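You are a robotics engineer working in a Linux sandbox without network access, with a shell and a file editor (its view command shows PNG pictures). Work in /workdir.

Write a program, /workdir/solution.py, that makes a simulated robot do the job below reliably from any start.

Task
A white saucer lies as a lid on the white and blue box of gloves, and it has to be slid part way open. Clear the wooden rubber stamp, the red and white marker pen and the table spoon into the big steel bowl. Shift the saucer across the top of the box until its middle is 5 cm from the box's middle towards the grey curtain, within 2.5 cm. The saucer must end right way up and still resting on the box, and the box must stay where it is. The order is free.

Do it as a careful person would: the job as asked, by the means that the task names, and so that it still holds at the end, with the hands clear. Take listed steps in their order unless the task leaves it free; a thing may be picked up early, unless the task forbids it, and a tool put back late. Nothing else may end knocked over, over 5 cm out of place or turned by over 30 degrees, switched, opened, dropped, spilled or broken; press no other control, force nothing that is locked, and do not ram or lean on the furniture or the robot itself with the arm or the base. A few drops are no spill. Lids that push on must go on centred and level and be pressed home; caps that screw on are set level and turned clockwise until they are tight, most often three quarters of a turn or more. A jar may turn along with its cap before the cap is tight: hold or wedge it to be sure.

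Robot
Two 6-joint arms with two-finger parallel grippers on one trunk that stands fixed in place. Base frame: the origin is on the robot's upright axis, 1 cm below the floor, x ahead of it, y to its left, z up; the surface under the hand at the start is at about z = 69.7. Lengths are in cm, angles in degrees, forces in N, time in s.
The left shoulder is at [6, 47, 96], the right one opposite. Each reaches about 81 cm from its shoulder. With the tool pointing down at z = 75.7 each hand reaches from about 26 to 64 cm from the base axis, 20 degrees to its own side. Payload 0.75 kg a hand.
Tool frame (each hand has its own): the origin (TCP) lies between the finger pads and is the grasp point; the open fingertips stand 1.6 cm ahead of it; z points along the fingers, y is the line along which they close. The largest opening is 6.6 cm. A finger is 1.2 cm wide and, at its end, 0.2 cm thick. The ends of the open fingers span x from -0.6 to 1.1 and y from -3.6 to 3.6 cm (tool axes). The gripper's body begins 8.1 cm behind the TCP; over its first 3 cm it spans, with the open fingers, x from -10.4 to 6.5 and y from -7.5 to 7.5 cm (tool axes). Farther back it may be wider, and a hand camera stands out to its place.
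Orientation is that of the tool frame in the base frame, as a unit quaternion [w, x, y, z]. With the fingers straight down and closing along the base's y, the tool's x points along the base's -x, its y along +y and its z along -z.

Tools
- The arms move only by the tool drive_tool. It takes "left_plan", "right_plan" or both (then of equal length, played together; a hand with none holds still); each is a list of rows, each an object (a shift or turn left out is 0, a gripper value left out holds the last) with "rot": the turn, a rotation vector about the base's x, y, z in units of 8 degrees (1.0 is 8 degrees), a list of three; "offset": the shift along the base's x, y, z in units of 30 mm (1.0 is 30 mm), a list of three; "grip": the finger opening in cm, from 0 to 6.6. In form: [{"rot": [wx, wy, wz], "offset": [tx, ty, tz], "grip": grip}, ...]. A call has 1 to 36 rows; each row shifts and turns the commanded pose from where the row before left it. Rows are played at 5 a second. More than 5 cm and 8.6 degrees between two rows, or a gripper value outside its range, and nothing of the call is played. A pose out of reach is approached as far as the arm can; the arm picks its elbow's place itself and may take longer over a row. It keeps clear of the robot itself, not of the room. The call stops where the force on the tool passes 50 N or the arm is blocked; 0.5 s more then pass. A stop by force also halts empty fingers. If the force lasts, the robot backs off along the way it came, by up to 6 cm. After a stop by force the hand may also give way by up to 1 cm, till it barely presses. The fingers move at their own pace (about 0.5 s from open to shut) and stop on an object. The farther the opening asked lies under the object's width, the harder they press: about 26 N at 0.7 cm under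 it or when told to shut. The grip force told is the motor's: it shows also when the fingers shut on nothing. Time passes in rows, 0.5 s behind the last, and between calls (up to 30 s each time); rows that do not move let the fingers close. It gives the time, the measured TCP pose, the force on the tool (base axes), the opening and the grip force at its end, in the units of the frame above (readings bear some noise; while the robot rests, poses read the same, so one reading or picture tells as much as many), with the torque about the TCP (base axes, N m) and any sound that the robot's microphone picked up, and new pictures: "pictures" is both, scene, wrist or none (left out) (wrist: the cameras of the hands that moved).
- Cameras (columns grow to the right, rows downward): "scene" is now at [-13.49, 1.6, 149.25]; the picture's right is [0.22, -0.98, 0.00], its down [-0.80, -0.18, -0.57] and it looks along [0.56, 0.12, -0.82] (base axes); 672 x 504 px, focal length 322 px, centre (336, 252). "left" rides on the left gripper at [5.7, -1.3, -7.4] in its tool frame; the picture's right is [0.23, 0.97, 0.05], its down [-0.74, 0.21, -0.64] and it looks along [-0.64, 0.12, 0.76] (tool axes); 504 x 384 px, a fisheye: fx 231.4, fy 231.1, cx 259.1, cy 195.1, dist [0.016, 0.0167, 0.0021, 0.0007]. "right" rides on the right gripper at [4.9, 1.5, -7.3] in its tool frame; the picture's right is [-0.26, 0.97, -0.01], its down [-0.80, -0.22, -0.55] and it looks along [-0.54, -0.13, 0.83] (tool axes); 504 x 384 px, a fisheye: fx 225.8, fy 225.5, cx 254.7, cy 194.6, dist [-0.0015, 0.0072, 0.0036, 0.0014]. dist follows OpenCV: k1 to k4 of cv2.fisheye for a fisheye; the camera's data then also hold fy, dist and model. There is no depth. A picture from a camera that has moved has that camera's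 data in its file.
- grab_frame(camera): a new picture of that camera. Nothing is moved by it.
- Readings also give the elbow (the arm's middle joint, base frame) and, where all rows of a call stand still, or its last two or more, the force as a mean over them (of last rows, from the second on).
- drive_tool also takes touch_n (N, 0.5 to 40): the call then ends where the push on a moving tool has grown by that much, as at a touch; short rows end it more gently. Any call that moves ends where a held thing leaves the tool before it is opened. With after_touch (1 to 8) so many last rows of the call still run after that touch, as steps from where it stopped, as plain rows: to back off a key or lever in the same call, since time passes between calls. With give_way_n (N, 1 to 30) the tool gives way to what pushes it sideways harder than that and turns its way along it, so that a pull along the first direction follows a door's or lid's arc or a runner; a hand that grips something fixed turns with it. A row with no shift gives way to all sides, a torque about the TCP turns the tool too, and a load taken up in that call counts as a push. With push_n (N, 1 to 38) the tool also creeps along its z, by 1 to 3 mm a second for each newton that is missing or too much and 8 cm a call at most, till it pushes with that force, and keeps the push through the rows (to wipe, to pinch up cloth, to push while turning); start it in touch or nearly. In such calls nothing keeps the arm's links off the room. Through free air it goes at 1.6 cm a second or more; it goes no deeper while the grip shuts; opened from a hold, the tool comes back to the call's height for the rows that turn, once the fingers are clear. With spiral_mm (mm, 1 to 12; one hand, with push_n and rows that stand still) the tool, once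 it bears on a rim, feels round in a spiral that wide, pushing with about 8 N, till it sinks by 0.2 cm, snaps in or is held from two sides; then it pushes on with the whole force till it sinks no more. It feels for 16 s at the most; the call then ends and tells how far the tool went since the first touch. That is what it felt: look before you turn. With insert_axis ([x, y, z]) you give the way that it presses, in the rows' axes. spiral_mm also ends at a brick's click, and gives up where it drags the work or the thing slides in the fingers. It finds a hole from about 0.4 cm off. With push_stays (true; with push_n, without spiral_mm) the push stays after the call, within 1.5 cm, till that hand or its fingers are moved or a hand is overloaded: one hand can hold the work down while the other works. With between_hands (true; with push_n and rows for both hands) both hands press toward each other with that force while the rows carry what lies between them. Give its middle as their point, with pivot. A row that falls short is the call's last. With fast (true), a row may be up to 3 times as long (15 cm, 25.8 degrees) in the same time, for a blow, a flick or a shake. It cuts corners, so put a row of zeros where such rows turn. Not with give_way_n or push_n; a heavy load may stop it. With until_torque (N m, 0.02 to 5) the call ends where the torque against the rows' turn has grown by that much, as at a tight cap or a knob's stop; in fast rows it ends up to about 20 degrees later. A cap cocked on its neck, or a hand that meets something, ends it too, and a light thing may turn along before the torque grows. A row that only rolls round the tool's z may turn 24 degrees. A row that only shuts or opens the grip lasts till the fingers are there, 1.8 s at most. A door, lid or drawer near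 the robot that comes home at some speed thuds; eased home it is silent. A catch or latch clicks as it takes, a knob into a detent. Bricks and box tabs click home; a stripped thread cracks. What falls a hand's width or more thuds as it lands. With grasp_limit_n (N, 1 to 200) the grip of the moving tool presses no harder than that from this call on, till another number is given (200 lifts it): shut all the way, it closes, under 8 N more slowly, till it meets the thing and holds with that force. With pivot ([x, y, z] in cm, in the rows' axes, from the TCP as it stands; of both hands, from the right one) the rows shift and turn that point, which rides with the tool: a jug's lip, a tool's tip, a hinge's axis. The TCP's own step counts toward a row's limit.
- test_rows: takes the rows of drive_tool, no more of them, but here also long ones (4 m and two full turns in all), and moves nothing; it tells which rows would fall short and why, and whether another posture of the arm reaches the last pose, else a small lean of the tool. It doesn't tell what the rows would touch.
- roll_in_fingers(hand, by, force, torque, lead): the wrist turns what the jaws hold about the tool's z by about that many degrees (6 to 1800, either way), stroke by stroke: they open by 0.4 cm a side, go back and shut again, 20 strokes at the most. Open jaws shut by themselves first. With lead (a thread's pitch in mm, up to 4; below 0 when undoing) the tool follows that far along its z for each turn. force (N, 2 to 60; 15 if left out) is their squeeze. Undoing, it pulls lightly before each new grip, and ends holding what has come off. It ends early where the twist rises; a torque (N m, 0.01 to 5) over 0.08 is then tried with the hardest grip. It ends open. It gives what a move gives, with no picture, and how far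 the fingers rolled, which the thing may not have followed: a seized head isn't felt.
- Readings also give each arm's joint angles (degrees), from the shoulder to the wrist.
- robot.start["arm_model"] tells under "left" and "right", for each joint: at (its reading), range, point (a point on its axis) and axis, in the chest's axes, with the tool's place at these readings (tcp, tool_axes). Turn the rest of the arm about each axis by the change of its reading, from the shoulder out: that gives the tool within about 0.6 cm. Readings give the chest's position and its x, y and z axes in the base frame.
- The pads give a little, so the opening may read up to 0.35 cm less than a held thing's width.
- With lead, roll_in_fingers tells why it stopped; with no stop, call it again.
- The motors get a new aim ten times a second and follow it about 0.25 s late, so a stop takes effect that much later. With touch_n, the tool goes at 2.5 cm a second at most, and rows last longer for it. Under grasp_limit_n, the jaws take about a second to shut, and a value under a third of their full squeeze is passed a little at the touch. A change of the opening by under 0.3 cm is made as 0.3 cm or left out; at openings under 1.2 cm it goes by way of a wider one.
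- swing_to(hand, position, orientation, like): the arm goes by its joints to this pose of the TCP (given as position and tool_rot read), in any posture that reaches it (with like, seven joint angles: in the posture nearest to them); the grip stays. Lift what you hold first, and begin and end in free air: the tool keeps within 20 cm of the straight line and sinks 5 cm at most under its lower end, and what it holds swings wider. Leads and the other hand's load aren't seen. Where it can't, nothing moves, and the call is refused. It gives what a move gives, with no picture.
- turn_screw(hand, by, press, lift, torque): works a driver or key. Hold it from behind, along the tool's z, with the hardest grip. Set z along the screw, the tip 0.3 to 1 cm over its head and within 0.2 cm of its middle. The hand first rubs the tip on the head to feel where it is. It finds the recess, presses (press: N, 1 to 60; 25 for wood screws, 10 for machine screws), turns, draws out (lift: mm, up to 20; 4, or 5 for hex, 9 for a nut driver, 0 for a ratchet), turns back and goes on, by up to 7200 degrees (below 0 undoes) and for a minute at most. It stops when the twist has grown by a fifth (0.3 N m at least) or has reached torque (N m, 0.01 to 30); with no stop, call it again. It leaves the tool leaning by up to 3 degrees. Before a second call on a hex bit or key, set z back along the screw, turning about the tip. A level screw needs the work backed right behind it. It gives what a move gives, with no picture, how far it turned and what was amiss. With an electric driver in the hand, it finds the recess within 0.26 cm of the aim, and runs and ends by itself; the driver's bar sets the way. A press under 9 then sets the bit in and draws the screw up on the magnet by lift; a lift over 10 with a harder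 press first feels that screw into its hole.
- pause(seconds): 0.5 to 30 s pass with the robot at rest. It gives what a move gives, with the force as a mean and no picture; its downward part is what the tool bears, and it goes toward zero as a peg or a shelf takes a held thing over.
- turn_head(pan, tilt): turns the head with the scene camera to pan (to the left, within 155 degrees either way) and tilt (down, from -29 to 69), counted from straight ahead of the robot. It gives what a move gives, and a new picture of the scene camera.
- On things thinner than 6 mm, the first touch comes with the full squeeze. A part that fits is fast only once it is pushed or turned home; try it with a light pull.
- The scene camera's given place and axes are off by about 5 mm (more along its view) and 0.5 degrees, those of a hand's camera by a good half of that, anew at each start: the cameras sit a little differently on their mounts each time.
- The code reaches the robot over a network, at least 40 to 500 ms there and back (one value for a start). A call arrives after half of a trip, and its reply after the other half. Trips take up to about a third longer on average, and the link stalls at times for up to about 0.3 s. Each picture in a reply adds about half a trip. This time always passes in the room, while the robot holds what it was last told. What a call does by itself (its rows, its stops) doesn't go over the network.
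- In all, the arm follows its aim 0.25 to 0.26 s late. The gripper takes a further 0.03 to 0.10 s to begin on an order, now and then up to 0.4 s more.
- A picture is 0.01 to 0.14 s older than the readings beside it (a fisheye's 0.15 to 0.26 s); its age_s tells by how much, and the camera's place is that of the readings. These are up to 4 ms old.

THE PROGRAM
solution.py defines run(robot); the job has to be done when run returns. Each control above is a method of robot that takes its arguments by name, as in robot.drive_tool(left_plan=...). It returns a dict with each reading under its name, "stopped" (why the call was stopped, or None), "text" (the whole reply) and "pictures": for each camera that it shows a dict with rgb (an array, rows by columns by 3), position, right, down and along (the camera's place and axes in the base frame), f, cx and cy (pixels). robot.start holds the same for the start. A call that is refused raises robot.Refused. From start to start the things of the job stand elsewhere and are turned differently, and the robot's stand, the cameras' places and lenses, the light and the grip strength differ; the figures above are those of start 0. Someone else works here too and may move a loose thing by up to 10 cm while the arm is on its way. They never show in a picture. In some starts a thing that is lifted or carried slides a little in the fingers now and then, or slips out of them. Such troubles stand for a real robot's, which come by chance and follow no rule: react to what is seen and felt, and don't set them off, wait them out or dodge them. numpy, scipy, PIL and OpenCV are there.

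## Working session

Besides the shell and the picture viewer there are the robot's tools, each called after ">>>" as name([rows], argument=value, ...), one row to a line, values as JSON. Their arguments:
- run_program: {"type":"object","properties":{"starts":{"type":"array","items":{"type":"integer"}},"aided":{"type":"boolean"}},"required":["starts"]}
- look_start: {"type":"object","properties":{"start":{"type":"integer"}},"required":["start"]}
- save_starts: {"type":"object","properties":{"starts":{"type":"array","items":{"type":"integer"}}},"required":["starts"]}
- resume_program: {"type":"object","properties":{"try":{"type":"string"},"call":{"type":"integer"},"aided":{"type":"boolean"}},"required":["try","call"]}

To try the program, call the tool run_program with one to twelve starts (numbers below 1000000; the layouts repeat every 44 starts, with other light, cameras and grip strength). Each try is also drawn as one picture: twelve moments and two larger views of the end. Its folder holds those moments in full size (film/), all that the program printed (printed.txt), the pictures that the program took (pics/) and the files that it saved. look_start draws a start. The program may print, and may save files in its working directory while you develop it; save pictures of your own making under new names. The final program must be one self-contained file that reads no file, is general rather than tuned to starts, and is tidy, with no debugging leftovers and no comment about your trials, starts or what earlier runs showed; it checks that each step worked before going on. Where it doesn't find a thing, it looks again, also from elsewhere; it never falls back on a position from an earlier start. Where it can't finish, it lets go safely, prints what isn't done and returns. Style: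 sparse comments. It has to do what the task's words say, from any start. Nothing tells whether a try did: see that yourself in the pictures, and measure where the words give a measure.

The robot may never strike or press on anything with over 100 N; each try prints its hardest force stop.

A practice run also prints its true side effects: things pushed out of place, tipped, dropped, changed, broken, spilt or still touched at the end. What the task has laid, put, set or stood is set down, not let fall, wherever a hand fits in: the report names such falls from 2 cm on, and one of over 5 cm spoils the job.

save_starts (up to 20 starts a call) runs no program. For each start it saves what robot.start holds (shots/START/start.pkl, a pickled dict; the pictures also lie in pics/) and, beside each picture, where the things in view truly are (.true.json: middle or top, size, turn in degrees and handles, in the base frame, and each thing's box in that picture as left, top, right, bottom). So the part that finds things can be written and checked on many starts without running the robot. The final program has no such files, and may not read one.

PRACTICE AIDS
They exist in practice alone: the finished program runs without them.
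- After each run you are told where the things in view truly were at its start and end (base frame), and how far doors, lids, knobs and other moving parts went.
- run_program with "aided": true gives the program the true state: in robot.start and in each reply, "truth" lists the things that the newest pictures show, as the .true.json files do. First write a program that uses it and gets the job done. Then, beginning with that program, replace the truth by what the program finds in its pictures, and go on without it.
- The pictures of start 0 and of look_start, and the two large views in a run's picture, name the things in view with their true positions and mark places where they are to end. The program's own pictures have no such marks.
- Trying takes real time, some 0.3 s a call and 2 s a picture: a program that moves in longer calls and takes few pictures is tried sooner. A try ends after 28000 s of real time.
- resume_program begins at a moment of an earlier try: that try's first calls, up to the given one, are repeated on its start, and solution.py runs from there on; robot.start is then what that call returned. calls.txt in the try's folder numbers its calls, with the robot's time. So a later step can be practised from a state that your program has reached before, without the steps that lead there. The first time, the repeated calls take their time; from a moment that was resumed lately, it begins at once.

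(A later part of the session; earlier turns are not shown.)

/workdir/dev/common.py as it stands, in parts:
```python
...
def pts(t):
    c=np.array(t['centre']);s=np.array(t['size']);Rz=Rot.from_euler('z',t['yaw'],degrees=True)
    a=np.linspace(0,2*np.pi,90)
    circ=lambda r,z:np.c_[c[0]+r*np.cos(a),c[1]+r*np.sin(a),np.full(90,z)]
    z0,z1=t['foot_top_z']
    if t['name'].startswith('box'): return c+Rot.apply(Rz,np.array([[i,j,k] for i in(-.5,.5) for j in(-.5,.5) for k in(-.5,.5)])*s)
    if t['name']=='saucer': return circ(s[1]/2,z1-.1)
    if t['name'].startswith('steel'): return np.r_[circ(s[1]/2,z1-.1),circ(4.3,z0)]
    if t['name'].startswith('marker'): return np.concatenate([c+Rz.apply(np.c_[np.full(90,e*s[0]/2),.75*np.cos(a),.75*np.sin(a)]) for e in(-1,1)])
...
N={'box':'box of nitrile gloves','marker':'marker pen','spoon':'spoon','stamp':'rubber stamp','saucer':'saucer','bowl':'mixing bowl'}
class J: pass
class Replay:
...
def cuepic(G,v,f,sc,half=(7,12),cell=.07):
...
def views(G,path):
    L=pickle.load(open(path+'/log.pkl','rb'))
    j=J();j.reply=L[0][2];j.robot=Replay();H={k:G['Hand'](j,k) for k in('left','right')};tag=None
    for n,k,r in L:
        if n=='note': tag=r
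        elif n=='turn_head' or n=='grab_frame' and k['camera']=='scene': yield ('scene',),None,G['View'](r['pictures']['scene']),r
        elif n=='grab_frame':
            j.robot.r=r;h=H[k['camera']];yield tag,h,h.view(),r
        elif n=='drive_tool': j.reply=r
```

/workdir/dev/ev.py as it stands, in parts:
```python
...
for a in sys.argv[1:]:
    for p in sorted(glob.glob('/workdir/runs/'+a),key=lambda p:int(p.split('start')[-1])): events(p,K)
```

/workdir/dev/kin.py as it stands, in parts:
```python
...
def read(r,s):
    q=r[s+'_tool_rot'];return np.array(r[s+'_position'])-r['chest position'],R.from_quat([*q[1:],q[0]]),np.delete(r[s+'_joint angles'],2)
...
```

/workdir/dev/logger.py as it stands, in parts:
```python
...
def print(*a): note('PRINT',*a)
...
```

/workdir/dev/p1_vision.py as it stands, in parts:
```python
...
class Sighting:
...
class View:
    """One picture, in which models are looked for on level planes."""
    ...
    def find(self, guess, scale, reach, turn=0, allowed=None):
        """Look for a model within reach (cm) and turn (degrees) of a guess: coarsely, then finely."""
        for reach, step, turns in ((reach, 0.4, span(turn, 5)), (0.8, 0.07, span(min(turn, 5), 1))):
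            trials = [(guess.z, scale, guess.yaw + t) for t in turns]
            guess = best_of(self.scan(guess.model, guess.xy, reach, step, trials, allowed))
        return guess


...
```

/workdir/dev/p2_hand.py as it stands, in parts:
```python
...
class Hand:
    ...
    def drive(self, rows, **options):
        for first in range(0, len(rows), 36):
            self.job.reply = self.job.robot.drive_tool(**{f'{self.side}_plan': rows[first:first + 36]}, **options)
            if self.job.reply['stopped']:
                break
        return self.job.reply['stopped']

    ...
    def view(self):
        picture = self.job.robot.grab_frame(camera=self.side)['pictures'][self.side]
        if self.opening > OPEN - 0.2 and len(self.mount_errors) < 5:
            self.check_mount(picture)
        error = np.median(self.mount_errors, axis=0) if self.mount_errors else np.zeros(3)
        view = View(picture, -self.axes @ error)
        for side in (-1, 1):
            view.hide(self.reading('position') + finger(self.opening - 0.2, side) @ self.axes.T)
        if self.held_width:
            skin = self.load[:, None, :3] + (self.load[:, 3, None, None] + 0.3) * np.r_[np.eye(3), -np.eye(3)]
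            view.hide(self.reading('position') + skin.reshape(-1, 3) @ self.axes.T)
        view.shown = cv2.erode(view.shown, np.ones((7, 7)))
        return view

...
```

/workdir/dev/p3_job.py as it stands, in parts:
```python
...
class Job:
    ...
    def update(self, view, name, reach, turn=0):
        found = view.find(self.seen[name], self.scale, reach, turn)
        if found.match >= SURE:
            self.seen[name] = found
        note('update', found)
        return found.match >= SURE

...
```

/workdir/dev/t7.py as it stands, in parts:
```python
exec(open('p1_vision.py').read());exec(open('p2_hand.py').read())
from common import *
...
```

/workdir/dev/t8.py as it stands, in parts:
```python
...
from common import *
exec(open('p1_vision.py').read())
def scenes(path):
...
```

>>> run_program(starts=[7,8,9,10,11], aided=true)

```text
start 7: the program ran to its end; ended at 384 s after 201 calls; force stops 0; side effects: none; picture: runs/011_start7/film.png
truly, at the start (base frame, cm): rubber stamp middle [40.9, -11.6, 85.7], turned -5.0 degrees; mixing bowl top [44.8, 11.7, 74.6], turned -7.0 degrees; marker pen middle [49.7, -11.5, 81.9], turned 85.0 degrees; spoon middle [31.8, -10.8, 81.8], turned -96.0 degrees; saucer middle [40.9, -10.8, 81.9], turned -5.0 degrees; box of nitrile gloves middle [40.9, -10.8, 77.6], turned -5.0 degrees; mixed cracker bag middle [45.3, -34.5, 93.6], turned -114.0 degrees; mixed cracker bag middle [49.6, -35.0, 94.2], turned -177.0 degrees; steel mixing bowl middle [44.8, 11.7, 80.6], turned -7.0 degrees; mixed cracker bag middle [52.8, -30.7, 91.3], turned -171.0 degrees; mixed cracker bag middle [44.5, -35.2, 87.7], turned -128.0 degrees; mixed cracker bag middle [42.9, -41.3, 91.3], turned -81.0 degrees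; mixed cracker bag middle [46.2, -37.8, 88.6], turned -83.0 degrees; mixed cracker bag middle [49.0, -40.9, 93.7], turned -98.0 degrees; mixed cracker bag middle [50.5, -31.3, 85.2], turned -146.0 degrees; mixed cracker bag middle [49.9, -40.5, 91.6], turned 148.0 degrees
truly, at the end (base frame, cm): rubber stamp middle [45.3, 12.7, 78.6], turned 23.0 degrees; mixing bowl top [44.9, 11.5, 74.6], turned -8.0 degrees; marker pen middle [44.9, 9.5, 77.0], turned 17.0 degrees; spoon middle [47.1, 11.1, 79.2], turned 173.0 degrees; saucer middle [46.3, -11.1, 81.9], turned -3.0 degrees; box of nitrile gloves middle [41.2, -10.8, 77.6], turned -5.0 degrees; mixed cracker bag middle [42.9, -41.3, 91.3], turned -81.0 degrees; mixed cracker bag middle [45.3, -34.5, 93.6], turned -114.0 degrees; mixed cracker bag middle [48.8, -44.3, 94.6], turned 149.0 degrees; mixed cracker bag middle [49.0, -40.9, 93.7], turned -98.0 degrees; mixed cracker bag middle [49.6, -35.0, 94.2], turned -177.0 degrees; mixed cracker bag middle [46.2, -37.8, 88.6], turned -83.0 degrees; mixed cracker bag middle [44.5, -35.2, 87.7], turned -128.0 degrees; mixed cracker bag middle [47.1, -48.0, 90.0], turned -45.0 degrees; mixed cracker bag middle [49.9, -40.5, 91.6], turned 148.0 degrees; mixed cracker bag middle [44.0, -42.8, 84.6], turned -88.0 degrees
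truly, parts that move: sealer timer dial turns from -120 (shut) to 120 (open) degrees: -85.7 at the start, -85.7 to -85.7 on the way, -85.7 at the end; sealer arm turns from -22 (shut) to 0 (open) degrees: -22 at the start, -22 to -22 on the way, -22 at the end

start 8: the program ran to its end; ended at 269 s after 139 calls; force stops 0; side effects: none; picture: runs/011_start8/film.png
truly, at the start (base frame, cm): rubber stamp middle [35.1, -7.3, 86.0], turned -1.0 degrees; mixing bowl top [43.6, 17.4, 74.8], turned 9.0 degrees; marker pen middle [43.9, -6.5, 82.2], turned 89.0 degrees; spoon middle [25.9, -6.4, 82.1], turned -86.0 degrees; saucer middle [35.1, -6.4, 82.2], turned -1.0 degrees; box of nitrile gloves middle [35.1, -6.4, 77.8], turned -1.0 degrees; mixed cracker bag middle [48.8, -28.2, 93.9], turned -110.0 degrees; mixed cracker bag middle [53.2, -28.4, 94.5], turned -173.0 degrees; mixed cracker bag middle [46.8, -35.2, 91.6], turned -77.0 degrees; mixed cracker bag middle [48.0, -29.0, 88.0], turned -124.0 degrees; mixed cracker bag middle [53.0, -34.4, 94.0], turned -95.0 degrees; mixed cracker bag middle [49.9, -31.5, 88.9], turned -79.0 degrees; mixed cracker bag middle [56.0, -23.8, 91.7], turned -167.0 degrees; mixed cracker bag middle [53.0, -37.8, 94.9], turned 152.0 degrees; mixed cracker bag middle [53.8, -24.6, 85.5], turned -142.0 degrees; mixed cracker bag middle [59.6, -28.0, 92.1], turned 17.0 degrees
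truly, at the end (base frame, cm): rubber stamp middle [45.8, 18.3, 78.9], turned 95.0 degrees; mixing bowl top [43.5, 17.7, 74.8], turned 8.0 degrees; marker pen middle [43.2, 16.8, 76.8], turned -85.0 degrees; spoon middle [45.0, 20.5, 79.7], turned -141.0 degrees; saucer middle [40.2, -7.0, 82.2], turned -3.0 degrees; box of nitrile gloves middle [35.4, -6.7, 77.8], turned -2.0 degrees; mixed cracker bag middle [46.8, -35.2, 91.6], turned -77.0 degrees; mixed cracker bag middle [53.0, -37.8, 94.9], turned 152.0 degrees; mixed cracker bag middle [48.8, -28.2, 93.9], turned -110.0 degrees; mixed cracker bag middle [53.0, -34.4, 94.0], turned -95.0 degrees; mixed cracker bag middle [51.5, -41.6, 90.3], turned -41.0 degrees; mixed cracker bag middle [49.9, -31.5, 88.9], turned -79.0 degrees; mixed cracker bag middle [48.0, -29.0, 88.0], turned -124.0 degrees; mixed cracker bag middle [53.8, -33.9, 91.9], turned 151.0 degrees; mixed cracker bag middle [48.0, -36.6, 84.8], turned -84.0 degrees; mixed cracker bag middle [53.2, -28.4, 94.5], turned -173.0 degrees
truly, parts that move: sealer arm turns from -22 (shut) to 0 (open) degrees: -22 at the start, -22 to -22 on the way, -22 at the end; sealer timer dial turns from -120 (shut) to 120 (open) degrees: -85.7 at the start, -85.7 to -85.7 on the way, -85.7 at the end

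start 9: the program ran to its end; ended at 365 s after 180 calls; force stops 0; side effects: none; picture: runs/011_start9/film.png
truly, at the start (base frame, cm): rubber stamp middle [33.6, -13.9, 85.7], turned 0.0 degrees; mixing bowl top [46.9, 14.9, 74.6], turned -10.0 degrees; marker pen middle [42.4, -13.0, 81.9], turned 90.0 degrees; spoon middle [24.8, -13.0, 81.8], turned -90.0 degrees; saucer middle [33.6, -13.0, 81.9], turned 0.0 degrees; box of nitrile gloves middle [33.6, -13.0, 77.6], turned 0.0 degrees; mixed cracker bag middle [52.4, -31.8, 93.6], turned -110.0 degrees; mixed cracker bag middle [56.7, -31.9, 94.2], turned -172.0 degrees; mixed cracker bag middle [51.5, -32.5, 87.7], turned -123.0 degrees; mixed cracker bag middle [50.4, -38.7, 91.3], turned -76.0 degrees; mixed cracker bag middle [56.7, -37.9, 93.8], turned -96.0 degrees; mixed cracker bag middle [59.4, -27.3, 91.4], turned -167.0 degrees; mixed cracker bag middle [53.4, -35.0, 88.6], turned -79.0 degrees; mixed cracker bag middle [56.6, -41.3, 94.6], turned 152.0 degrees; mixed cracker bag middle [57.2, -28.0, 85.2], turned -142.0 degrees; mixed cracker bag middle [63.0, -31.5, 91.8], turned 17.0 degrees
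truly, at the end (base frame, cm): rubber stamp middle [47.3, 15.2, 78.6], turned -15.0 degrees; mixing bowl top [46.9, 14.9, 74.6], turned -10.0 degrees; marker pen middle [45.0, 12.6, 77.1], turned -8.0 degrees; spoon middle [44.7, 14.4, 79.5], turned -45.0 degrees; saucer middle [38.0, -12.6, 81.9], turned 3.0 degrees; box of nitrile gloves middle [33.5, -13.1, 77.6], turned 0.0 degrees; mixed cracker bag middle [50.4, -38.7, 91.3], turned -76.0 degrees; mixed cracker bag middle [52.4, -31.8, 93.6], turned -110.0 degrees; mixed cracker bag middle [56.6, -41.3, 94.6], turned 152.0 degrees; mixed cracker bag middle [56.7, -37.9, 93.8], turned -96.0 degrees; mixed cracker bag middle [53.4, -35.0, 88.6], turned -79.0 degrees; mixed cracker bag middle [51.5, -32.5, 87.7], turned -123.0 degrees; mixed cracker bag middle [55.1, -45.0, 90.0], turned -40.0 degrees; mixed cracker bag middle [56.7, -31.9, 94.2], turned -172.0 degrees; mixed cracker bag middle [51.6, -40.1, 84.5], turned -83.0 degrees; mixed cracker bag middle [61.6, -40.0, 93.4], turned 4.0 degrees
truly, parts that move: sealer timer dial turns from -120 (shut) to 120 (open) degrees: -85.7 at the start, -85.7 to -85.7 on the way, -85.7 at the end; sealer arm turns from -22 (shut) to 0 (open) degrees: -22 at the start, -22 to -22 on the way, -22 at the end

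start 10: the program ran to its end; ended at 387 s after 195 calls; force stops 0; side effects: none; picture: runs/011_start10/film.png
truly, at the start (base frame, cm): rubber stamp middle [43.9, -5.6, 86.8], turned 0.0 degrees; mixing bowl top [41.0, 18.9, 75.5], turned -4.0 degrees; marker pen middle [52.9, -4.5, 83.0], turned 90.0 degrees; spoon middle [34.4, -4.5, 82.9], turned -76.0 degrees; saucer middle [43.9, -4.6, 83.0], turned 0.0 degrees; box of nitrile gloves middle [43.9, -4.6, 78.5], turned 0.0 degrees; mixed cracker bag middle [45.9, -28.4, 94.9], turned -109.0 degrees; steel mixing bowl middle [41.0, 18.9, 81.6], turned -4.0 degrees; mixed cracker bag middle [50.4, -28.5, 95.5], turned -172.0 degrees; mixed cracker bag middle [45.2, -29.1, 88.9], turned -122.0 degrees; mixed cracker bag middle [53.1, -23.7, 92.6], turned -166.0 degrees; mixed cracker bag middle [44.1, -35.5, 92.5], turned -76.0 degrees; mixed cracker bag middle [47.1, -31.6, 89.8], turned -78.0 degrees; mixed cracker bag middle [50.9, -24.6, 86.3], turned -141.0 degrees; mixed cracker bag middle [50.2, -34.5, 95.0], turned -91.0 degrees; mixed cracker bag middle [56.8, -27.9, 93.0], turned 18.0 degrees
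truly, at the end (base frame, cm): rubber stamp middle [40.0, 18.5, 79.6], turned 65.0 degrees; mixing bowl top [40.8, 19.2, 75.5], turned -7.0 degrees; marker pen middle [39.3, 21.6, 78.0], turned 58.0 degrees; spoon middle [42.8, 21.5, 80.6], turned -96.0 degrees; saucer middle [48.7, -4.6, 83.0], turned -2.0 degrees; box of nitrile gloves middle [44.0, -4.6, 78.5], turned 1.0 degrees; mixed cracker bag middle [44.1, -35.5, 92.5], turned -76.0 degrees; mixed cracker bag middle [50.4, -38.0, 95.8], turned 155.0 degrees; mixed cracker bag middle [50.2, -34.5, 95.0], turned -91.0 degrees; mixed cracker bag middle [45.9, -28.4, 94.9], turned -109.0 degrees; mixed cracker bag middle [48.9, -41.9, 91.2], turned -40.0 degrees; mixed cracker bag middle [47.1, -31.6, 89.8], turned -78.0 degrees; mixed cracker bag middle [45.2, -29.1, 88.9], turned -122.0 degrees; mixed cracker bag middle [50.4, -28.5, 95.5], turned -172.0 degrees; mixed cracker bag middle [45.3, -36.9, 85.7], turned -83.0 degrees; mixed cracker bag middle [55.8, -42.9, 94.0], turned 61.0 degrees
truly, parts that move: sealer timer dial turns from -120 (shut) to 120 (open) degrees: -85.7 at the start, -85.7 to -85.7 on the way, -85.7 at the end; sealer arm turns from -22 (shut) to 0 (open) degrees: -22 at the start, -22 to -22 on the way, -22 at the end

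start 11: the program ran to its end; ended at 630 s after 267 calls; force stops 1, the hardest at 50 N; side effects: none; picture: runs/011_start11/film.png
truly, at the start (base frame, cm): rubber stamp middle [45.4, -7.8, 87.0], turned -4.0 degrees; mixing bowl top [43.9, 14.2, 75.9], turned 1.0 degrees; marker pen middle [54.2, -7.6, 83.3], turned 86.0 degrees; spoon middle [36.0, -7.2, 83.2], turned -80.0 degrees; saucer middle [45.4, -7.1, 83.3], turned -4.0 degrees; box of nitrile gloves middle [45.4, -7.1, 78.9], turned -4.0 degrees; mixed cracker bag middle [45.0, -31.5, 95.0], turned -113.0 degrees; mixed cracker bag middle [49.4, -31.9, 95.6], turned -175.0 degrees; mixed cracker bag middle [52.4, -27.4, 92.8], turned -170.0 degrees; mixed cracker bag middle [44.2, -32.2, 89.1], turned -126.0 degrees; mixed cracker bag middle [42.6, -38.3, 92.7], turned -80.0 degrees; mixed cracker bag middle [48.9, -37.9, 95.2], turned -98.0 degrees; steel mixing bowl middle [43.9, 14.2, 82.0], turned 1.0 degrees; mixed cracker bag middle [45.8, -34.8, 90.0], turned -82.0 degrees; mixed cracker bag middle [49.6, -37.4, 93.0], turned 149.0 degrees; mixed cracker bag middle [48.7, -41.3, 96.0], turned 149.0 degrees
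truly, at the end (base frame, cm): rubber stamp middle [44.3, 17.0, 79.3], turned 97.0 degrees; mixing bowl top [44.8, 14.8, 75.9], turned 8.0 degrees; marker pen middle [44.0, 14.1, 77.9], turned 98.0 degrees; spoon middle [44.3, 14.7, 80.5], turned -143.0 degrees; saucer middle [50.1, -7.2, 83.3], turned -1.0 degrees; box of nitrile gloves middle [45.6, -6.9, 78.9], turned -1.0 degrees; mixed cracker bag middle [42.6, -38.3, 92.7], turned -80.0 degrees; mixed cracker bag middle [48.7, -41.3, 96.0], turned 149.0 degrees; mixed cracker bag middle [45.0, -31.5, 95.0], turned -113.0 degrees; mixed cracker bag middle [48.9, -37.9, 95.2], turned -98.0 degrees; mixed cracker bag middle [47.0, -44.9, 91.4], turned -44.0 degrees; mixed cracker bag middle [45.8, -34.8, 90.0], turned -82.0 degrees; mixed cracker bag middle [49.6, -37.4, 93.0], turned 149.0 degrees; mixed cracker bag middle [49.4, -31.9, 95.6], turned -175.0 degrees; mixed cracker bag middle [44.2, -32.2, 89.1], turned -126.0 degrees; mixed cracker bag middle [43.8, -39.8, 85.9], turned -87.0 degrees
truly, parts that move: sealer timer dial turns from -120 (shut) to 120 (open) degrees: -85.7 at the start, -85.7 to -85.7 on the way, -85.7 at the end; sealer arm turns from -22 (shut) to 0 (open) degrees: -22 at the start, -22 to -22 on the way, -22 at the end
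```

```bash
cd /workdir/dev; python3 ev.py '011_*'; grep -hE "lower|eased" ../runs/011_start{7,11}/notes.txt | tr '\n' '|' | sed 's/, /,/g'
```

```text
== 011_start7 TRUE 1.08 74.2 | 3 survey 1.09 74.81 | 11 survey 1.10 74.17 | 15 plan stamp r [0. 17.5 0. 0. ] 2.50 | 24 grip 2.89  | 26 relay [27.75 4.47 7 | 38 plan stamp l [0. 28.9 -0. -0. ] 0.00 | 47 grip 2.93  | 64 plan marker r [-3.2 53. -1.4 -0.8] 3.42 | 81 down -0.1 | 82 *spoon [-2.4,-15.2,-6.7] t3 | 82 grip 1.63  | 84 relay [26.11 -1.13  | 97 plan marker l [-4. -7.4 1.8 -1.9] 2.05 | 108 down -0.0 | 109 grip 1.63  | 120 *marker [-0.1,1.0,-0.5] t19 | 126 plan spoon r [-2.3 26.7 0.4 -0.1] 2.50 | 137 down 0.02 | 138 grip 0.84  | 140 relay [25.92 -0.95  | 149 plan spoon l [-1.7 -6. 3.9 1.1] 0.27 | 161 down -0.0 | 162 grip 0.80  | 173 *stamp [0.6,0.7,0.0] t0 | 173 *spoon [2.6,4.3,-2.1] t23 | 179 way [4.76 -0.52] | 201 way [-0.37 -0.26] | 201 PRINT not cleared: [] saucer True
== 011_start8 TRUE 1.09 74.4 | 3 survey 1.09 74.71 | 11 survey 1.09 74.41 | 15 plan stamp l [0. 153.5 11. -6.1] 0.89 | 27 grip 2.94  | 44 plan marker l [4.5 -68.7 11.6 1.1] 2.39 | 61 down 0.03 | 62 grip 2.02  | 80 plan spoon l [-2.5 47.2 -0. 0.1] 0.00 | 92 down -0.0 | 93 grip 0.85  | 107 *stamp [0.7,-0.2,-0.1] t2 | 107 *spoon [-0.3,0.4,0.2] t51 | 108 *stamp [1.5,0.5,0.0] t0 | 108 *marker [1.5,0.9,-0.8] t9 | 108 *spoon [1.3,2.3,-2.8] t34 | 113 way [5.01 -0.35] | 139 way [-0.12 -0.02] | 139 PRINT not cleared: [] saucer True
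== 011_start9 TRUE 1.08 74.1 | 3 survey 1.08 74.28 | 11 survey 1.08 74.46 | 15 plan stamp r [0. 71.9 0. 0. ] 2.50 | 24 grip 2.91  | 26 relay [29.18 3.84 7 | 38 plan stamp l [0. 75.2 0. -0. ] 0.00 | 49 grip 2.88  | 71 plan marker r [-3.9 -15.7 -1.5 -0.7] 3.77 | 82 down -0.2 | 83 grip 1.64  | 85 relay [28.24 2.21 7 | 97 plan marker l [-2.7 -177.3 2.9 -1.8] 0.86 | 108 down -0.2 | 109 grip 1.61  | 120 *marker [0.1,0.6,-0.7] t45 | 126 plan spoon l [-3.1 68.4 -3.1 -0.1] 0.08 | 140 down -0.2 | 141 grip 0.96  | 152 *spoon [0.1,0.2,-0.3] t18 | 158 way [4.72 0.16] | 180 way [0.18 -0.24] | 180 PRINT not cleared: [] saucer True
== 011_start10 TRUE 1.10 75.1 | 3 survey 1.10 75.32 | 7 *spoon [-0.4,-0.1,-0.1] t17 | 11 survey 1.10 75.12 | 15 plan stamp l [0. 161.4 16.9 -9.4] 2.10 | 28 grip 2.96  | 45 plan marker r [-3.6 72.3 -8. 2.3] 3.98 | 63 down 0.38 | 64 grip 1.66  | 66 relay [25.55 -2.74  | 75 plan marker l [0.6 139.5 -2.6 -0.8] 0.08 | 90 down 0.06 | 91 grip 1.66  | 102 *marker [0.0,-0.4,-0.8] t15 | 108 plan spoon l [-2.5 53.3 0.1 -0. ] 0.00 | 122 down -0.0 | 123 grip 0.92  | 124 PRINT spoon: it slipped out of the fingers | 126 *spoon [-2.8,0.8,-14.8] t28 | 126 SOUND heard: thud | 130 plan spoon r [-4.6 42.4 -0.9 -0.2] 2.85 | 132 plan spoon l [-5. -144.7 6.4 -21.3] 22.04 | 135 plan spoon l [-2.5 12.2 -0.1 -0. ] 0.00 | 152 down -1.4 | 153 grip 0.65  | 158 *stamp [0.3,0.4,0.7] t6 | 158 *marker [0.7,-0.5,-0.1] t49 | 158 *bowl [0.3,0.7,0.5] t6 | 173 way [4.98 -0.35] | 195 way [0.11 -0.14] | 195 PRINT not cleared: [] saucer True
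== 011_start11 TRUE 1.09 75.5 | 3 survey 1.10 75.49 | 11 survey 1.10 75.62 | 12 *spoon [0.0,0.8,0.0] t3 | 19 plan stamp r [0. 160.8 -0.1 0. ] 2.50 | 30 grip 2.88  | 32 relay [27.64 -2.4 8 | 41 plan stamp l [0. -147.9 0. 0. ] 0.00 | 43 PRINT stamp: it is no longer there | 50 plan stamp l [0. -6.4 -0. 0. ] 0.00 | 55 PRINT stamp: it is no longer there | 58 plan stamp l [0. -143. 10.9 2.4] 0.99 | 60 PRINT stamp: it is no longer there | 63 plan stamp l [0. -171.3 10.8 2.5] 0.98 | 65 PRINT stamp: it is no longer there | 68 plan stamp l [0. 8.8 0. -0. ] 0.00 | 72 PRINT stamp: it is no longer there | 79 plan stamp l [0. -30.2 0. -0. ] 0.00 | 91 grip 3.10  | 111 plan marker r [-3.5 33.4 -7.5 1.3] 3.81 | 128 down 0.04 | 129 grip 1.71  | 131 relay [26.43 -2.17  | 143 plan marker l [-1.7 134.1 5.2 -1. ] 0.44 | 154 down -0.4 | 155 grip 1.64  | 163 STOP stopped in row 2 (left hand): the force on the tool passed its limit at 50  | 163 PRINT marker: the arm was stopped | 164 relay [26.5 -4.09 7 | 173 plan marker l [0. -125.4 0.1 -0. ] 0.00 | 176 *marker [1.9,3.1,-0.4] t96 | 177 *marker [1.1,1.7,-0.1] t108 | 186 down -0.4 | 187 grip 1.64  | 195 *bowl [0.6,-0.8,0.0] t0 | 201 *stamp [0.1,0.2,-0.1] t25 | 201 *marker [0.0,0.4,-2.3] t33 | 202 *stamp [-0.8,-1.2,-1.3] t55 | 207 plan spoon l [-3.3 -7.2 0.9 -0.7] 0.11 | 220 *bowl [0.6,0.7,0.1] t2 | 222 *stamp [1.1,1.8,0.0] t55 | 222 *marker [1.1,1.6,-0.1] t38 | 222 *box [0.6,0.1,0.0] t0 | 222 *bowl [0.8,1.3,-0.1] t0 | 224 down -0.6 | 225 grip 1.12  | 226 *spoon [0.2,0.3,4.1] t3 | 228 *spoon [5.1,16.0,13.0] t3 | 230 *spoon [1.3,5.3,-0.1] t6 | 232 *spoon [1.2,-0.1,-14.9] t6 | 234 *stamp [-0.7,-0.4,0.0] t55 | 234 *marker [-0.6,-0.4,0.0] t38 | 234 *spoon [0.2,-0.4,-2.6] t5 | 234 *bowl [-0.7,-0.3,0.0] t0 | 236 *spoon [0.1,-0.1,-1.5] t3 | 238 *spoon [0.2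,0.1,-0.7] t3 | 244 way [5.07 -0.44] | 267 way [0.27 0.1 ] | 267 PRINT not cleared: ['stamp'] saucer True
8 lower 2.36 0.03 [1.5,0.7,28.2]|9 eased 0.00 [5.7,2.7,6.7]|31 lower 2.40 1.02 [-4.2,-9.8,2.2]|74 lower 2.25 0.52 [4.8,3.2,6.4]|77 lower 1.43 0.11 [6.7,4.1,14.4]|80 lower 1.37 -0.02 [-4.0,-2.1,13.7]|81 eased -0.02 [-6.2,-5.4,5.0]|90 lower 2.25 0.87 [-0.7,1.2,4.6]|107 lower 1.47 0.00 [-4.1,8.6,14.3]|108 eased -0.00 [-7.2,16.7,3.6]|136 lower 1.53 0.02 [-11.4,-11.0,28.9]|137 eased 0.00 [-6.6,-4.8,3.9]|160 lower 1.47 0.01 [4.5,-10.8,16.3]|161 eased 0.00 [5.4,-12.4,7.0]|187 lower 1.58 0.06 [-0.6,4.0,16.7]|188 eased 0.04 [-1.0,0.4,6.8]|8 lower 3.14 0.03 [4.0,0.9,24.4]|9 eased 0.01 [6.0,2.6,8.6]|101 lower 1.40 0.70 [0.0,-1.0,5.6]|121 lower 2.99 0.95 [-26.3,-19.3,-1.3]|124 lower 1.96 0.47 [-3.1,-2.0,7.1]|127 lower 1.52 -0.02 [-0.1,-0.8,11.0]|128 eased -0.04 [-24.5,-17.9,1.9]|136 lower 1.34 0.22 [-3.6,-10.9,8.4]|153 lower 1.01 -0.09 [-4.6,8.3,11.9]|154 eased -0.07 [0.2,-3.0,7.1]|185 lower 1.02 -0.02 [-1.1,2.6,18.0]|186 eased -0.02 [-5.9,13.2,4.9]|198 lower 1.82 -0.02 [2.5,-1.3,14.2]|199 eased 0.00 [2.8,-2.9,5.2]|217 lower 2.59 0.54 [-2.8,3.2,4.9]|220 lower 1.96 0.24 [0.4,-2.8,7.8]|223 lower 0.79 -0.05 [-5.0,4.3,10.5]|224 eased -0.02 [-2.3,1.6,5.0]|252 lower 1.46 0.05 [-0.9,-1.2,11.4]|253 eased 0.00 [-4.9,-6.3,2.7]|
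```

```bash
cd /workdir/dev; cat mont.py; python3 tl.py 011_start11 11 91 | cut -c1-150; grep -E "^(41|43|55) search" ../runs/011_start11/notes.txt | cut -c1-330
```

```text
import sys
from PIL import Image, ImageDraw
def mont(files,cols,out='/workdir/dev/m.png',crop=None,scale=1):
    ims=[]
    for f in files:
        im=Image.open(f).convert('RGB') if isinstance(f,str) else Image.fromarray(f)
        if crop: im=im.crop(crop)
        if scale!=1: im=im.resize((int(im.width*scale),int(im.height*scale)),Image.LANCZOS)
        if isinstance(f,str): ImageDraw.Draw(im).text((2,2),f.split('/')[-1],fill=(255,255,0))
        ims.append(im)
    w=max(i.width for i in ims);h=max(i.height for i in ims)
    W=Image.new('RGB',(cols*w,((len(ims)+cols-1)//cols)*h))
    for k,im in enumerate(ims): W.paste(im,((k%cols)*w,(k//cols)*h))
    W.save(out)
if __name__=='__main__':
    mont(sys.argv[3:],int(sys.argv[1]),scale=float(sys.argv[2]))
11 survey 1.10 75.62 <box 46.4,-7.3 z75.6 y-4 s0.76 m0.76> <saucer 46.5,-7.0 z82.6 y0 s0.87 m0.87> <bowl 44.9,14.4 z75.6 y0 s0.89 m0.81> <tub 54.1,-37
12       TRUE spoon [36.0, -6.4, 83.2] yaw -79.0 tilt 3 [82.1, 84.3]
13 shift <saucer 44.5,-6.5 z82.6 y0 s0.84 m0.87> [-2.    0.54]
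19 plan stamp r [  0.  160.8  -0.1   0. ] 2.50
21 far <stamp 44.7,-7.7 z83.2 y-7 s0.79 m0.66>
23 near <stamp 44.9,-7.8 z83.2 y-7 s0.86 m0.72> [44.53 -7.8  92.72]
30 grip 2.88 25.20 [ 0.19 -0.17 -0.28]
31       TRUE stamp [45.4, -7.8, 91.8] yaw -4.0 tilt 1 [87.8, 95.9]
31 lifted 2.94
32 relay [  27.64   -2.4    80.21 -165.38    0.05    0.01] 0.68
33       TRUE stamp [28.0, -2.0, 84.8] yaw 39.0 tilt 1 [80.7, 89.0]
34       TRUE stamp [28.0, -2.1, 81.3] yaw 39.0 tilt 2 [77.1, 85.4]
36       TRUE stamp [28.0, -2.1, 79.6] yaw 39.0 tilt 1 [75.5, 83.7]
41 plan stamp l [   0.  -147.9    0.     0. ] 0.00
43 far <stamp 29.5,0.5 z75.6 y28 s0.59 m0.49>
43 PRINT stamp: it is no longer there
50 plan stamp l [ 0.  -6.4 -0.   0. ] 0.00
53 far <stamp 29.5,-0.7 z75.6 y24 s0.73 m0.61>
55 near <stamp 28.9,-0.9 z75.6 y33 s0.63 m0.53> [29.51 -0.46 85.11]
55 PRINT stamp: it is no longer there
58 plan stamp l [   0.  -143.    10.9    2.4] 0.99
60 far <fallen stamp 27.7,-0.9 z75.6 y-2 s0.34 m0.33>
60 PRINT stamp: it is no longer there
63 plan stamp l [   0.  -171.3   10.8    2.5] 0.98
65 far <fallen stamp 27.9,-1.5 z75.6 y16 s0.33 m0.32>
65 PRINT stamp: it is no longer there
68 plan stamp l [ 0.   8.8  0.  -0. ] 0.00
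70 far <stamp 29.5,-0.4 z75.6 y34 s0.74 m0.62>
72 near <stamp 29.0,-0.9 z75.6 y34 s0.66 m0.55> [29.65 -0.46 85.47]
72 PRINT stamp: it is no longer there
79 plan stamp l [  0.  -30.2   0.   -0. ] 0.00
82 far <stamp 29.4,-0.4 z75.6 y26 s0.69 m0.58>
84 near <stamp 28.9,-0.8 z75.6 y23 s0.72 m0.60> [29.45 -0.47 85.36]
91       TRUE stamp [28.0, -1.5, 79.5] yaw 39.0 tilt 0 [75.5, 83.6]
91 grip 3.10 25.40 [ 0.    0.21 -0.1 ]
41 search <stamp 27.0,-1.6 z75.6 y43 s0.66 m0.55> <fallen stamp 28.9,-2.0 z75.6 y0 s0.59 m0.56> <stamp 33.8,-8.7 z82.6 y80 s0.25 m0.20> <fallen stamp 54.9,-3.3 z82.6 y111 s0.27 m0.26> <stamp 48.1,-3.8 z83.2 y81 s0.17 m0.14> <fallen stamp 41.8,-8.9 z83.2 y79 s0.15 m0.14> <stamp 45.8,15.0 z76.0 y-52 s0.20 m0.17> <fallen stamp 39.3
41 search <marker 54.5,-0.9 z75.6 y158 s0.39 m0.39> <marker 54.4,-7.4 z82.6 y87 s0.74 m0.74> <marker 45.5,-4.8 z84.0 y-176 s0.38 m0.38> <marker 46.5,19.4 z78.0 y49 s0.28 m0.28>
41 search <spoon 61.8,-28.8 z75.6 y163 s0.55 m0.54> <spoon 35.7,-6.1 z82.6 y-77 s0.73 m0.71> <spoon 43.7,-10.2 z84.0 y-165 s0.24 m0.23>
43 search <stamp 29.5,0.5 z75.6 y30 s0.59 m0.49> <fallen stamp 30.0,-0.1 z75.6 y-181 s0.30 m0.29> <stamp 36.9,-7.6 z82.6 y15 s0.35 m0.18> <fallen stamp 38.1,-10.8 z82.6 y-8 s0.38 m0.17> <stamp 38.2,12.0 z76.0 y-69 s0.31 m0.09> <fallen stamp 39.2,11.2 z76.0 y-87 s0.25 m0.22>
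```

```bash
cd /workdir/dev; cat > cue.py <<'E'
# cue.py run thing call... : cue pictures of a thing near its true place
import sys,glob
from common import *
def note(*a): pass
exec(open('p1_vision.py').read());exec(open('p2_hand.py').read())
def frames(path):
    L=pickle.load(open(path+'/log.pkl','rb'))
    j=J();j.reply=L[0][2];j.robot=Replay();H={k:Hand(j,k) for k in('left','right')};n=0;T={}
    for name,k,r in L:
        if name=='note': continue
        if name!='start': n+=1
        T.update({t['name']:t for t in r.get('truth',[])})
        if name=='turn_head' or name=='grab_frame' and k['camera']=='scene': yield n,'scene',View(r['pictures']['scene']),dict(T),None
        elif name=='grab_frame':
            j.robot.r=r;yield n,k['camera'],H[k['camera']].view(),dict(T),H[k['camera']]
        elif name=='drive_tool': j.reply=r
if __name__=='__main__':
    run,model,*ns=sys.argv[1:];ims=[]
    for n,cam,v,T,h in frames(glob.glob('/workdir/runs/'+run)[0]):
        if str(n) in ns:
            t=T[N[model.split()[-1]]];sc=T[N['box']]['size'][0]/20.5
            f=v.find(Sighting(model,np.array(t['centre'][:2]),t['foot_top_z'][0],t['yaw']),sc,4,180)
            print(n,cam,t['centre'],t['yaw'],t['tilt'],'found',f.xy.round(1),round(f.yaw),round(float(f.score),2),round(f.match,2))
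            ims.append(cuepic(globals(),v,f,sc,(11,10),.1))
    cv2.imwrite('m.png',np.hstack(ims)[...,::-1])
E
python3 cue.py 011_start11 stamp 23 41 43 53 55 84
```

```text
23 right [45.4, -7.8, 87.0] -4.0 0 found [44.7 -7.7] -8 0.83 0.69
41 scene [28.0, -2.1, 79.5] 39.0 0 found [28.4 -1.9] 44 0.65 0.54
43 left [28.0, -2.1, 79.5] 39.0 0 found [29.5  0.6] 34 0.55 0.46
53 left [28.0, -2.1, 79.5] 39.0 0 found [29.6 -0.6] 209 0.71 0.59
55 left [28.0, -2.1, 79.5] 39.0 0 found [29.  -0.8] 213 0.65 0.54
84 left [28.0, -2.1, 79.5] 39.0 0 found [29.1 -0.8] 23 0.71 0.59
```

View /workdir/dev/m.png

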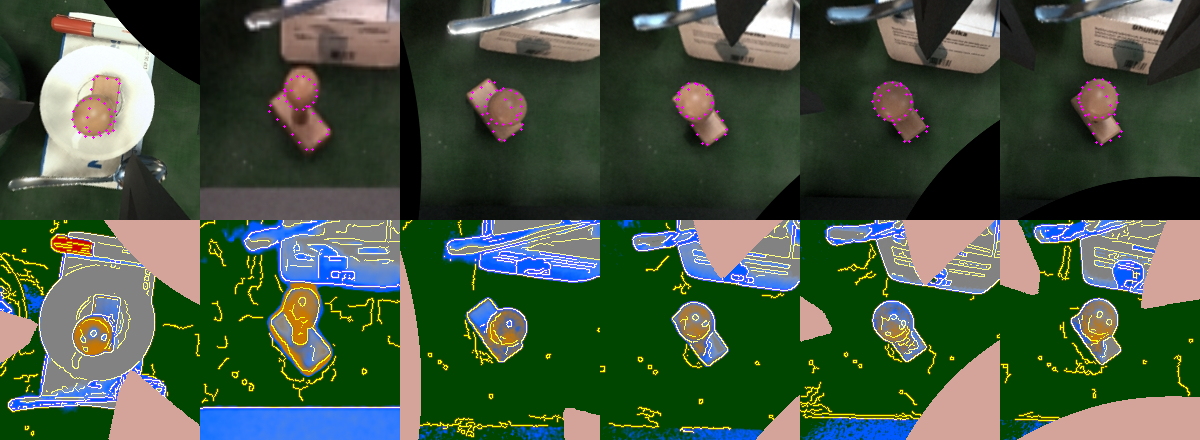

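```bash
cd /workdir/dev; python3 tl.py 011_start11 155 164 m | grep -v " moved" | cut -c1-150; echo; python3 tl.py 011_start11 173 240 | grep -vE "eased|lifted" | cut -c1-130
```

```text
155   mv l 2 [0 0 0] -> [27.64, 1.55, 76.86] F [1.7, -4.3, 3.4] o 1.64 
155       TRUE marker [26.5, 2.2, 76.4] yaw 95.0 tilt 0 [75.5, 77.4]
155 grip 1.64 25.30 [ 0.02  0.46 -0.4 ]
156   mv l 6 [ 0.2 -0.5  6.9] -> [27.38, 1.91, 81.44] F [-0.6, -0.3, -8.5] o 1.64 
156       TRUE marker [26.2, 2.6, 81.1] yaw 94.0 tilt 1 [80.0, 82.1]
156 lifted 1.64
157 bowl plan [  0.68  -0.24 -56.31  13.38  -1.54] 4.68 [ 44.34  14.42  76.91 -56.31   6.14 -11.99]
158   mv l 24 [15.5 13.6 18.9] -> [43.45, 14.13, 100.67] F [22.0, -21.1, 5.9] o 1.64 
158       TRUE marker [42.1, 14.9, 100.1] yaw 125.0 tilt 8 [98.2, 102.1]
159 bowl far <bowl 44.5,16.7 z75.6 y0 s0.66 m0.76>
160   mv l 16 [  2.    0.4 -19.4] -> [45.44, 14.48, 85.27] F [-1.1, -3.7, 21.3] o 1.64 
160       TRUE marker [43.9, 15.1, 84.8] yaw 127.0 tilt 9 [82.7, 86.8]
161   mv l 3 [-0.3  0.4 -1.9] -> [45.57, 14.43, 85.21] F [-6.1, 1.9, 31.1] o 1.64 
161       TRUE stamp [44.1, 15.5, 80.0] yaw 52.0 tilt 4 [75.8, 84.2]
162   mv l 3 [-0.6  0.5 -1.8] -> [45.4, 14.62, 85.18] F [-15.0, 9.8, 43.2] o 1.64 
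163   mv l 3 [-0.1 -0.  -1.7] -> [45.28, 14.64, 85.11] F [-3.3, 2.1, 0.5] o 1.64 T
163       TRUE marker [43.7, 15.3, 84.7] yaw 127.0 tilt 13 [82.3, 87.2]
163 STOP stopped in row 2 (left hand): the force on the tool passed its limit at 50 N (the readings are from after the stop); the commanded pose is no
163 PRINT marker: the arm was stopped
164   mv l 10 [-0.2  0.2 11.4] -> [45.29, 14.74, 96.5] F [-13.7, 11.6, -7.2] o 1.64 
164       TRUE stamp [44.0, 15.7, 79.9] yaw 52.0 tilt 0 [75.9, 84.0]
164       TRUE marker [43.7, 15.6, 96.1] yaw 126.0 tilt 13 [93.6, 98.6]
164 relay [ 26.5   -4.09  76.56 -90.75   0.     0.  ] 0.90

173 plan marker l [   0.  -125.4    0.1   -0. ] 0.00
175 far <marker 27.0,-1.8 z75.6 y90 s0.94 m0.94>
176       TRUE marker [27.3, -0.8, 76.6] yaw 86.0 tilt 96 [75.5, 77.8]
177       TRUE marker [28.4, 0.9, 76.5] yaw 80.0 tilt 108 [75.2, 77.9]
177 near <marker 29.5,1.0 z75.6 y75 s0.55 m0.55> [26.85 -1.8  79.19]
179 near <marker 29.7,2.4 z75.6 y76 s0.80 m0.85> [29.63  0.9  79.29]
185 lower 1.02 -0.02 [-1.1, 2.6, 18.0]
186 down -0.46 [-0.13  0.09 -0.46] [  29.68    2.37   75.62 -104.     -0.04   -0.09]
187 grip 1.64 25.70 [-0.09  0.11 -0.45]
188       TRUE marker [28.2, 1.2, 81.1] yaw 80.0 tilt 107 [79.7, 82.5]
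189 bowl plan [ -0.08  -0.95 -75.2   -5.73   0.99] 3.58 [ 43.58  13.71  76.76 -75.2   -0.5    5.79]
190       TRUE marker [42.3, 17.4, 101.2] yaw 107.0 tilt 106 [99.2, 103.1]
191 bowl far <bowl 44.6,15.3 z75.6 y0 s0.50 m0.50>
192       TRUE stamp [44.5, 15.3, 80.1] yaw 52.0 tilt 9 [75.8, 84.3]
192       TRUE marker [44.6, 12.4, 84.9] yaw 109.0 tilt 108 [83.2, 86.5]
193       TRUE stamp [44.1, 15.6, 79.9] yaw 52.0 tilt 1 [75.9, 84.0]
193       TRUE marker [43.9, 12.5, 83.2] yaw 107.0 tilt 105 [78.3, 88.1]
194       TRUE stamp [44.4, 16.9, 80.1] yaw 55.0 tilt 4 [75.9, 84.4]
194       TRUE marker [43.3, 12.9, 81.4] yaw 106.0 tilt 102 [75.8, 87.0]
194 bowl near <bowl floor 46.1,13.7 z75.6 y0 s0.38 m0.37>
195       TRUE stamp [45.0, 17.1, 80.7] yaw 63.0 tilt 19 [75.8, 85.7]
195       TRUE marker [43.7, 13.0, 80.3] yaw 108.0 tilt 105 [75.5, 85.1]
195       TRUE bowl [44.5, 13.4, 82.0] yaw 4.0 tilt 0 [75.5, 88.5]
198 lower 1.82 -0.02 [2.5, -1.3, 14.2]
201       TRUE stamp [45.2, 17.1, 80.6] yaw 90.0 tilt 25 [75.8, 85.5]
201       TRUE marker [43.9, 13.2, 78.0] yaw 94.0 tilt 33 [76.2, 79.7]
202       TRUE stamp [44.4, 15.9, 79.3] yaw 94.0 tilt 55 [75.7, 83.0]
202       TRUE marker [43.9, 13.0, 77.9] yaw 94.0 tilt 38 [75.9, 79.9]
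207 plan spoon l [-3.3 -7.2  0.9 -0.7] 0.11
209 far <spoon 36.7,-3.9 z82.6 y-79 s0.66 m0.65>
211 near <spoon 36.6,-2.8 z82.6 y-81 s0.61 m0.60> [35.96 -0.24 86.81]
217       TRUE stamp [44.6, 16.3, 79.3] yaw 93.0 tilt 55 [75.7, 83.0]
217       TRUE marker [44.1, 13.4, 77.9] yaw 94.0 tilt 38 [75.9, 80.0]
217       TRUE bowl [45.0, 14.0, 82.0] yaw 4.0 tilt 0 [75.5, 88.5]
217 lower 2.59 0.54 [-2.8, 3.2, 4.9]
220 lower 1.96 0.24 [0.4, -2.8, 7.8]
222       TRUE stamp [45.5, 17.7, 79.3] yaw 95.0 tilt 55 [75.7, 83.0]
222       TRUE marker [45.0, 14.8, 77.9] yaw 95.0 tilt 38 [75.9, 80.0]
222       TRUE spoon [36.4, -6.5, 83.1] yaw -77.0 tilt 3 [82.0, 84.2]
222       TRUE bowl [45.9, 15.4, 82.0] yaw 6.0 tilt 0 [75.5, 88.5]
223 lower 0.79 -0.05 [-5.0, 4.3, 10.5]
224 down -0.69 [ 0.04  0.03 -0.69] [ 36.03   0.73  82.58 -81.    -0.57  -1.02]
225 grip 1.12 25.00 [ 0.08  0.15 -0.68]
226       TRUE spoon [36.2, -6.1, 87.3] yaw -79.0 tilt 3 [86.2, 88.3]
227 bowl plan [   2.42    2.96 -129.2     3.86    1.99] 7.45 [  46.88   17.03   79.82 -129.2    -0.9    -4.25]
228       TRUE spoon [41.3, 9.9, 100.3] yaw -128.0 tilt 3 [98.9, 101.7]
229 bowl far <bowl 46.4,18.5 z75.6 y0 s0.58 m0.66>
229 bowl plan [   3.39    1.87 -146.29    4.14    1.09] 7.41 [  49.76   20.41   79.85 -146.29   -2.84   -3.2 ]
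230       TRUE spoon [42.6, 15.2, 100.2] yaw -145.0 tilt 6 [98.3, 102.0]
231 bowl far <bowl 45.6,16.7 z75.6 y0 s0.61 m0.67>
232       TRUE spoon [43.8, 15.1, 85.3] yaw -144.0 tilt 6 [83.4, 87.1]
233 bowl near <bowl floor 46.3,17.3 z75.6 y0 s0.56 m0.66>
234       TRUE stamp [44.8, 17.3, 79.3] yaw 97.0 tilt 55 [75.7, 83.0]
234       TRUE marker [44.4, 14.4, 77.9] yaw 97.0 tilt 38 [75.9, 80.0]
234       TRUE spoon [44.0, 14.7, 82.7] yaw -143.0 tilt 5 [80.9, 84.5]
234       TRUE bowl [45.2, 15.1, 82.0] yaw 8.0 tilt 0 [75.5, 88.5]
236       TRUE stamp [44.3, 17.0, 79.3] yaw 97.0 tilt 55 [75.7, 83.0]
236       TRUE marker [44.0, 14.1, 77.9] yaw 98.0 tilt 38 [75.9, 80.0]
236       TRUE spoon [44.1, 14.6, 81.2] yaw -143.0 tilt 3 [80.0, 82.4]
236       TRUE bowl [44.8, 14.8, 82.0] yaw 8.0 tilt 0 [75.5, 88.5]
238       TRUE spoon [44.3, 14.7, 80.5] yaw -143.0 tilt 3 [79.4, 81.6]
```

```bash
cd /workdir/dev; python3 cue.py 011_start11 spoon 207 209 211; cp m.png a.png; python3 tl.py 011_start10 108 160 | grep -vE "eased|lifted" | cut -c1-130; grep -E "^(130|132|135) search <spoon" ../runs/011_start10/notes.txt | cut -c1-330; python3 cue.py 011_start10 spoon 130 132 135; python3 -c "
import cv2,numpy as np
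cv2.imwrite('m.png',np.hstack([cv2.imread('a.png'),cv2.imread('m.png')]))"
```

```text
207 scene [36.3, -6.4, 83.2] -78.0 3 found [37.6 -6.7] -76 0.69 0.68
209 left [36.3, -6.4, 83.2] -78.0 3 found [36.8 -3.9] -79 0.72 0.71
211 left [36.3, -6.4, 83.2] -78.0 3 found [36.8 -3.5] -81 0.67 0.66
108 plan spoon l [-2.5 53.3  0.1 -0. ] 0.00
110 far <spoon 33.8,-4.1 z82.1 y-74 s0.87 m0.85>
112 near <spoon 33.9,-4.4 z82.1 y-74 s0.73 m0.73> [33.04 -1.54 85.86]
118 lower 2.84 0.63 [1.2, -3.5, 5.4]
121 lower 1.52 0.07 [8.0, -14.8, 13.9]
122 down -0.03 [-0.24  0.52 -0.03] [ 33.19  -1.76  82.06 -74.    -0.02  -0.06]
123 grip 0.92 19.60 [-0.22  0.69 -0.02]
124       TRUE spoon [33.8, -4.4, 86.6] yaw -66.0 tilt 92 [84.3, 89.0]
124 PRINT spoon: it slipped out of the fingers
125       TRUE spoon [33.9, -4.5, 95.2] yaw -66.0 tilt 92 [92.8, 97.5]
126       TRUE spoon [31.1, -3.7, 80.4] yaw -39.0 tilt 28 [74.7, 86.0]
126 SOUND heard: thud
130 plan spoon r [-4.6 42.4 -0.9 -0.2] 2.85
132 far <spoon 40.3,-9.7 z82.1 y-12 s0.31 m0.31>
132 plan spoon l [  -5.  -144.7    6.4  -21.3] 22.04
135 far <spoon 32.3,-1.2 z75.1 y97 s0.49 m0.63>
135 plan spoon l [-2.5 12.2 -0.1 -0. ] 0.00
137 far <spoon 30.9,-3.4 z82.1 y-33 s0.74 m0.75>
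139 near <spoon 32.5,-4.5 z82.1 y-32 s0.73 m0.71> [28.61 -1.99 85.85]
141 near <spoon 33.1,-4.9 z82.1 y-33 s0.72 m0.71> [30.31 -2.86 85.35]
147 lower 2.60 0.67 [2.7, -5.2, 5.2]
150 lower 1.61 0.69 [2.5, -4.4, 4.7]
152 down -1.44 [-0.12  0.06 -1.44] [ 30.87  -3.41  82.06 -33.    -0.08   0.02]
153 grip 0.65 19.90 [-0.09  0.07 -1.43]
154       TRUE spoon [30.9, -3.7, 84.9] yaw -35.0 tilt 27 [79.4, 90.4]
155 bowl plan [  2.16   2.46 -98.34   2.14  -3.65] 7.92 [ 42.43  21.73  79.44 -98.34  -3.92  -1.59]
156       TRUE spoon [39.9, 21.3, 99.5] yaw -102.0 tilt 27 [94.1, 104.8]
157 bowl far <bowl 40.7,19.3 z75.1 y0 s0.65 m0.74>
158       TRUE stamp [41.0, 17.7, 80.3] yaw 75.0 tilt 6 [75.8, 84.7]
158       TRUE marker [39.8, 21.4, 78.1] yaw 62.0 tilt 49 [76.1, 80.1]
158       TRUE spoon [42.7, 21.0, 83.9] yaw -101.0 tilt 14 [80.8, 87.0]
158       TRUE bowl [41.3, 19.6, 82.1] yaw -4.0 tilt 6 [73.6, 90.6]
159 bowl near <bowl floor 40.9,19.2 z75.1 y0 s0.40 m0.30>
160       TRUE stamp [40.1, 18.4, 79.7] yaw 67.0 tilt 1 [75.5, 83.9]
160       TRUE marker [39.4, 21.6, 78.0] yaw 58.0 tilt 42 [75.4, 80.6]
160       TRUE spoon [42.7, 21.4, 81.6] yaw -98.0 tilt 21 [77.1, 86.1]
160       TRUE bowl [40.9, 19.3, 81.7] yaw -7.0 tilt 1 [74.8, 88.6]
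130 search <spoon 44.2,-32.3 z75.1 y78 s0.21 m0.20> <spoon 41.0,-10.9 z82.1 y-8 s0.54 m0.70> <spoon 41.5,-6.5 z83.5 y167 s0.40 m0.43>
132 search <spoon 31.6,0.2 z75.1 y89 s0.51 m0.59> <spoon 36.1,-1.5 z82.1 y-117 s0.46 m0.45> <spoon 41.0,-6.7 z83.5 y-174 s0.39 m0.40>
135 search <spoon 31.9,-2.2 z75.1 y-31 s0.57 m0.60> <spoon 32.5,-4.5 z82.1 y-27 s0.62 m0.70> <spoon 41.7,-8.2 z83.5 y-27 s0.25 m0.23>
130 right [31.1, -3.7, 80.4] -39.0 28 found [34.1 -7.7] -179 0.45 0.53
132 right [31.1, -3.7, 80.4] -39.0 28 found [31.9 -1.1] -84 0.44 0.47
135 left [31.1, -3.7, 80.4] -39.0 28 found [33.2 -2.8] -30 0.58 0.59
```

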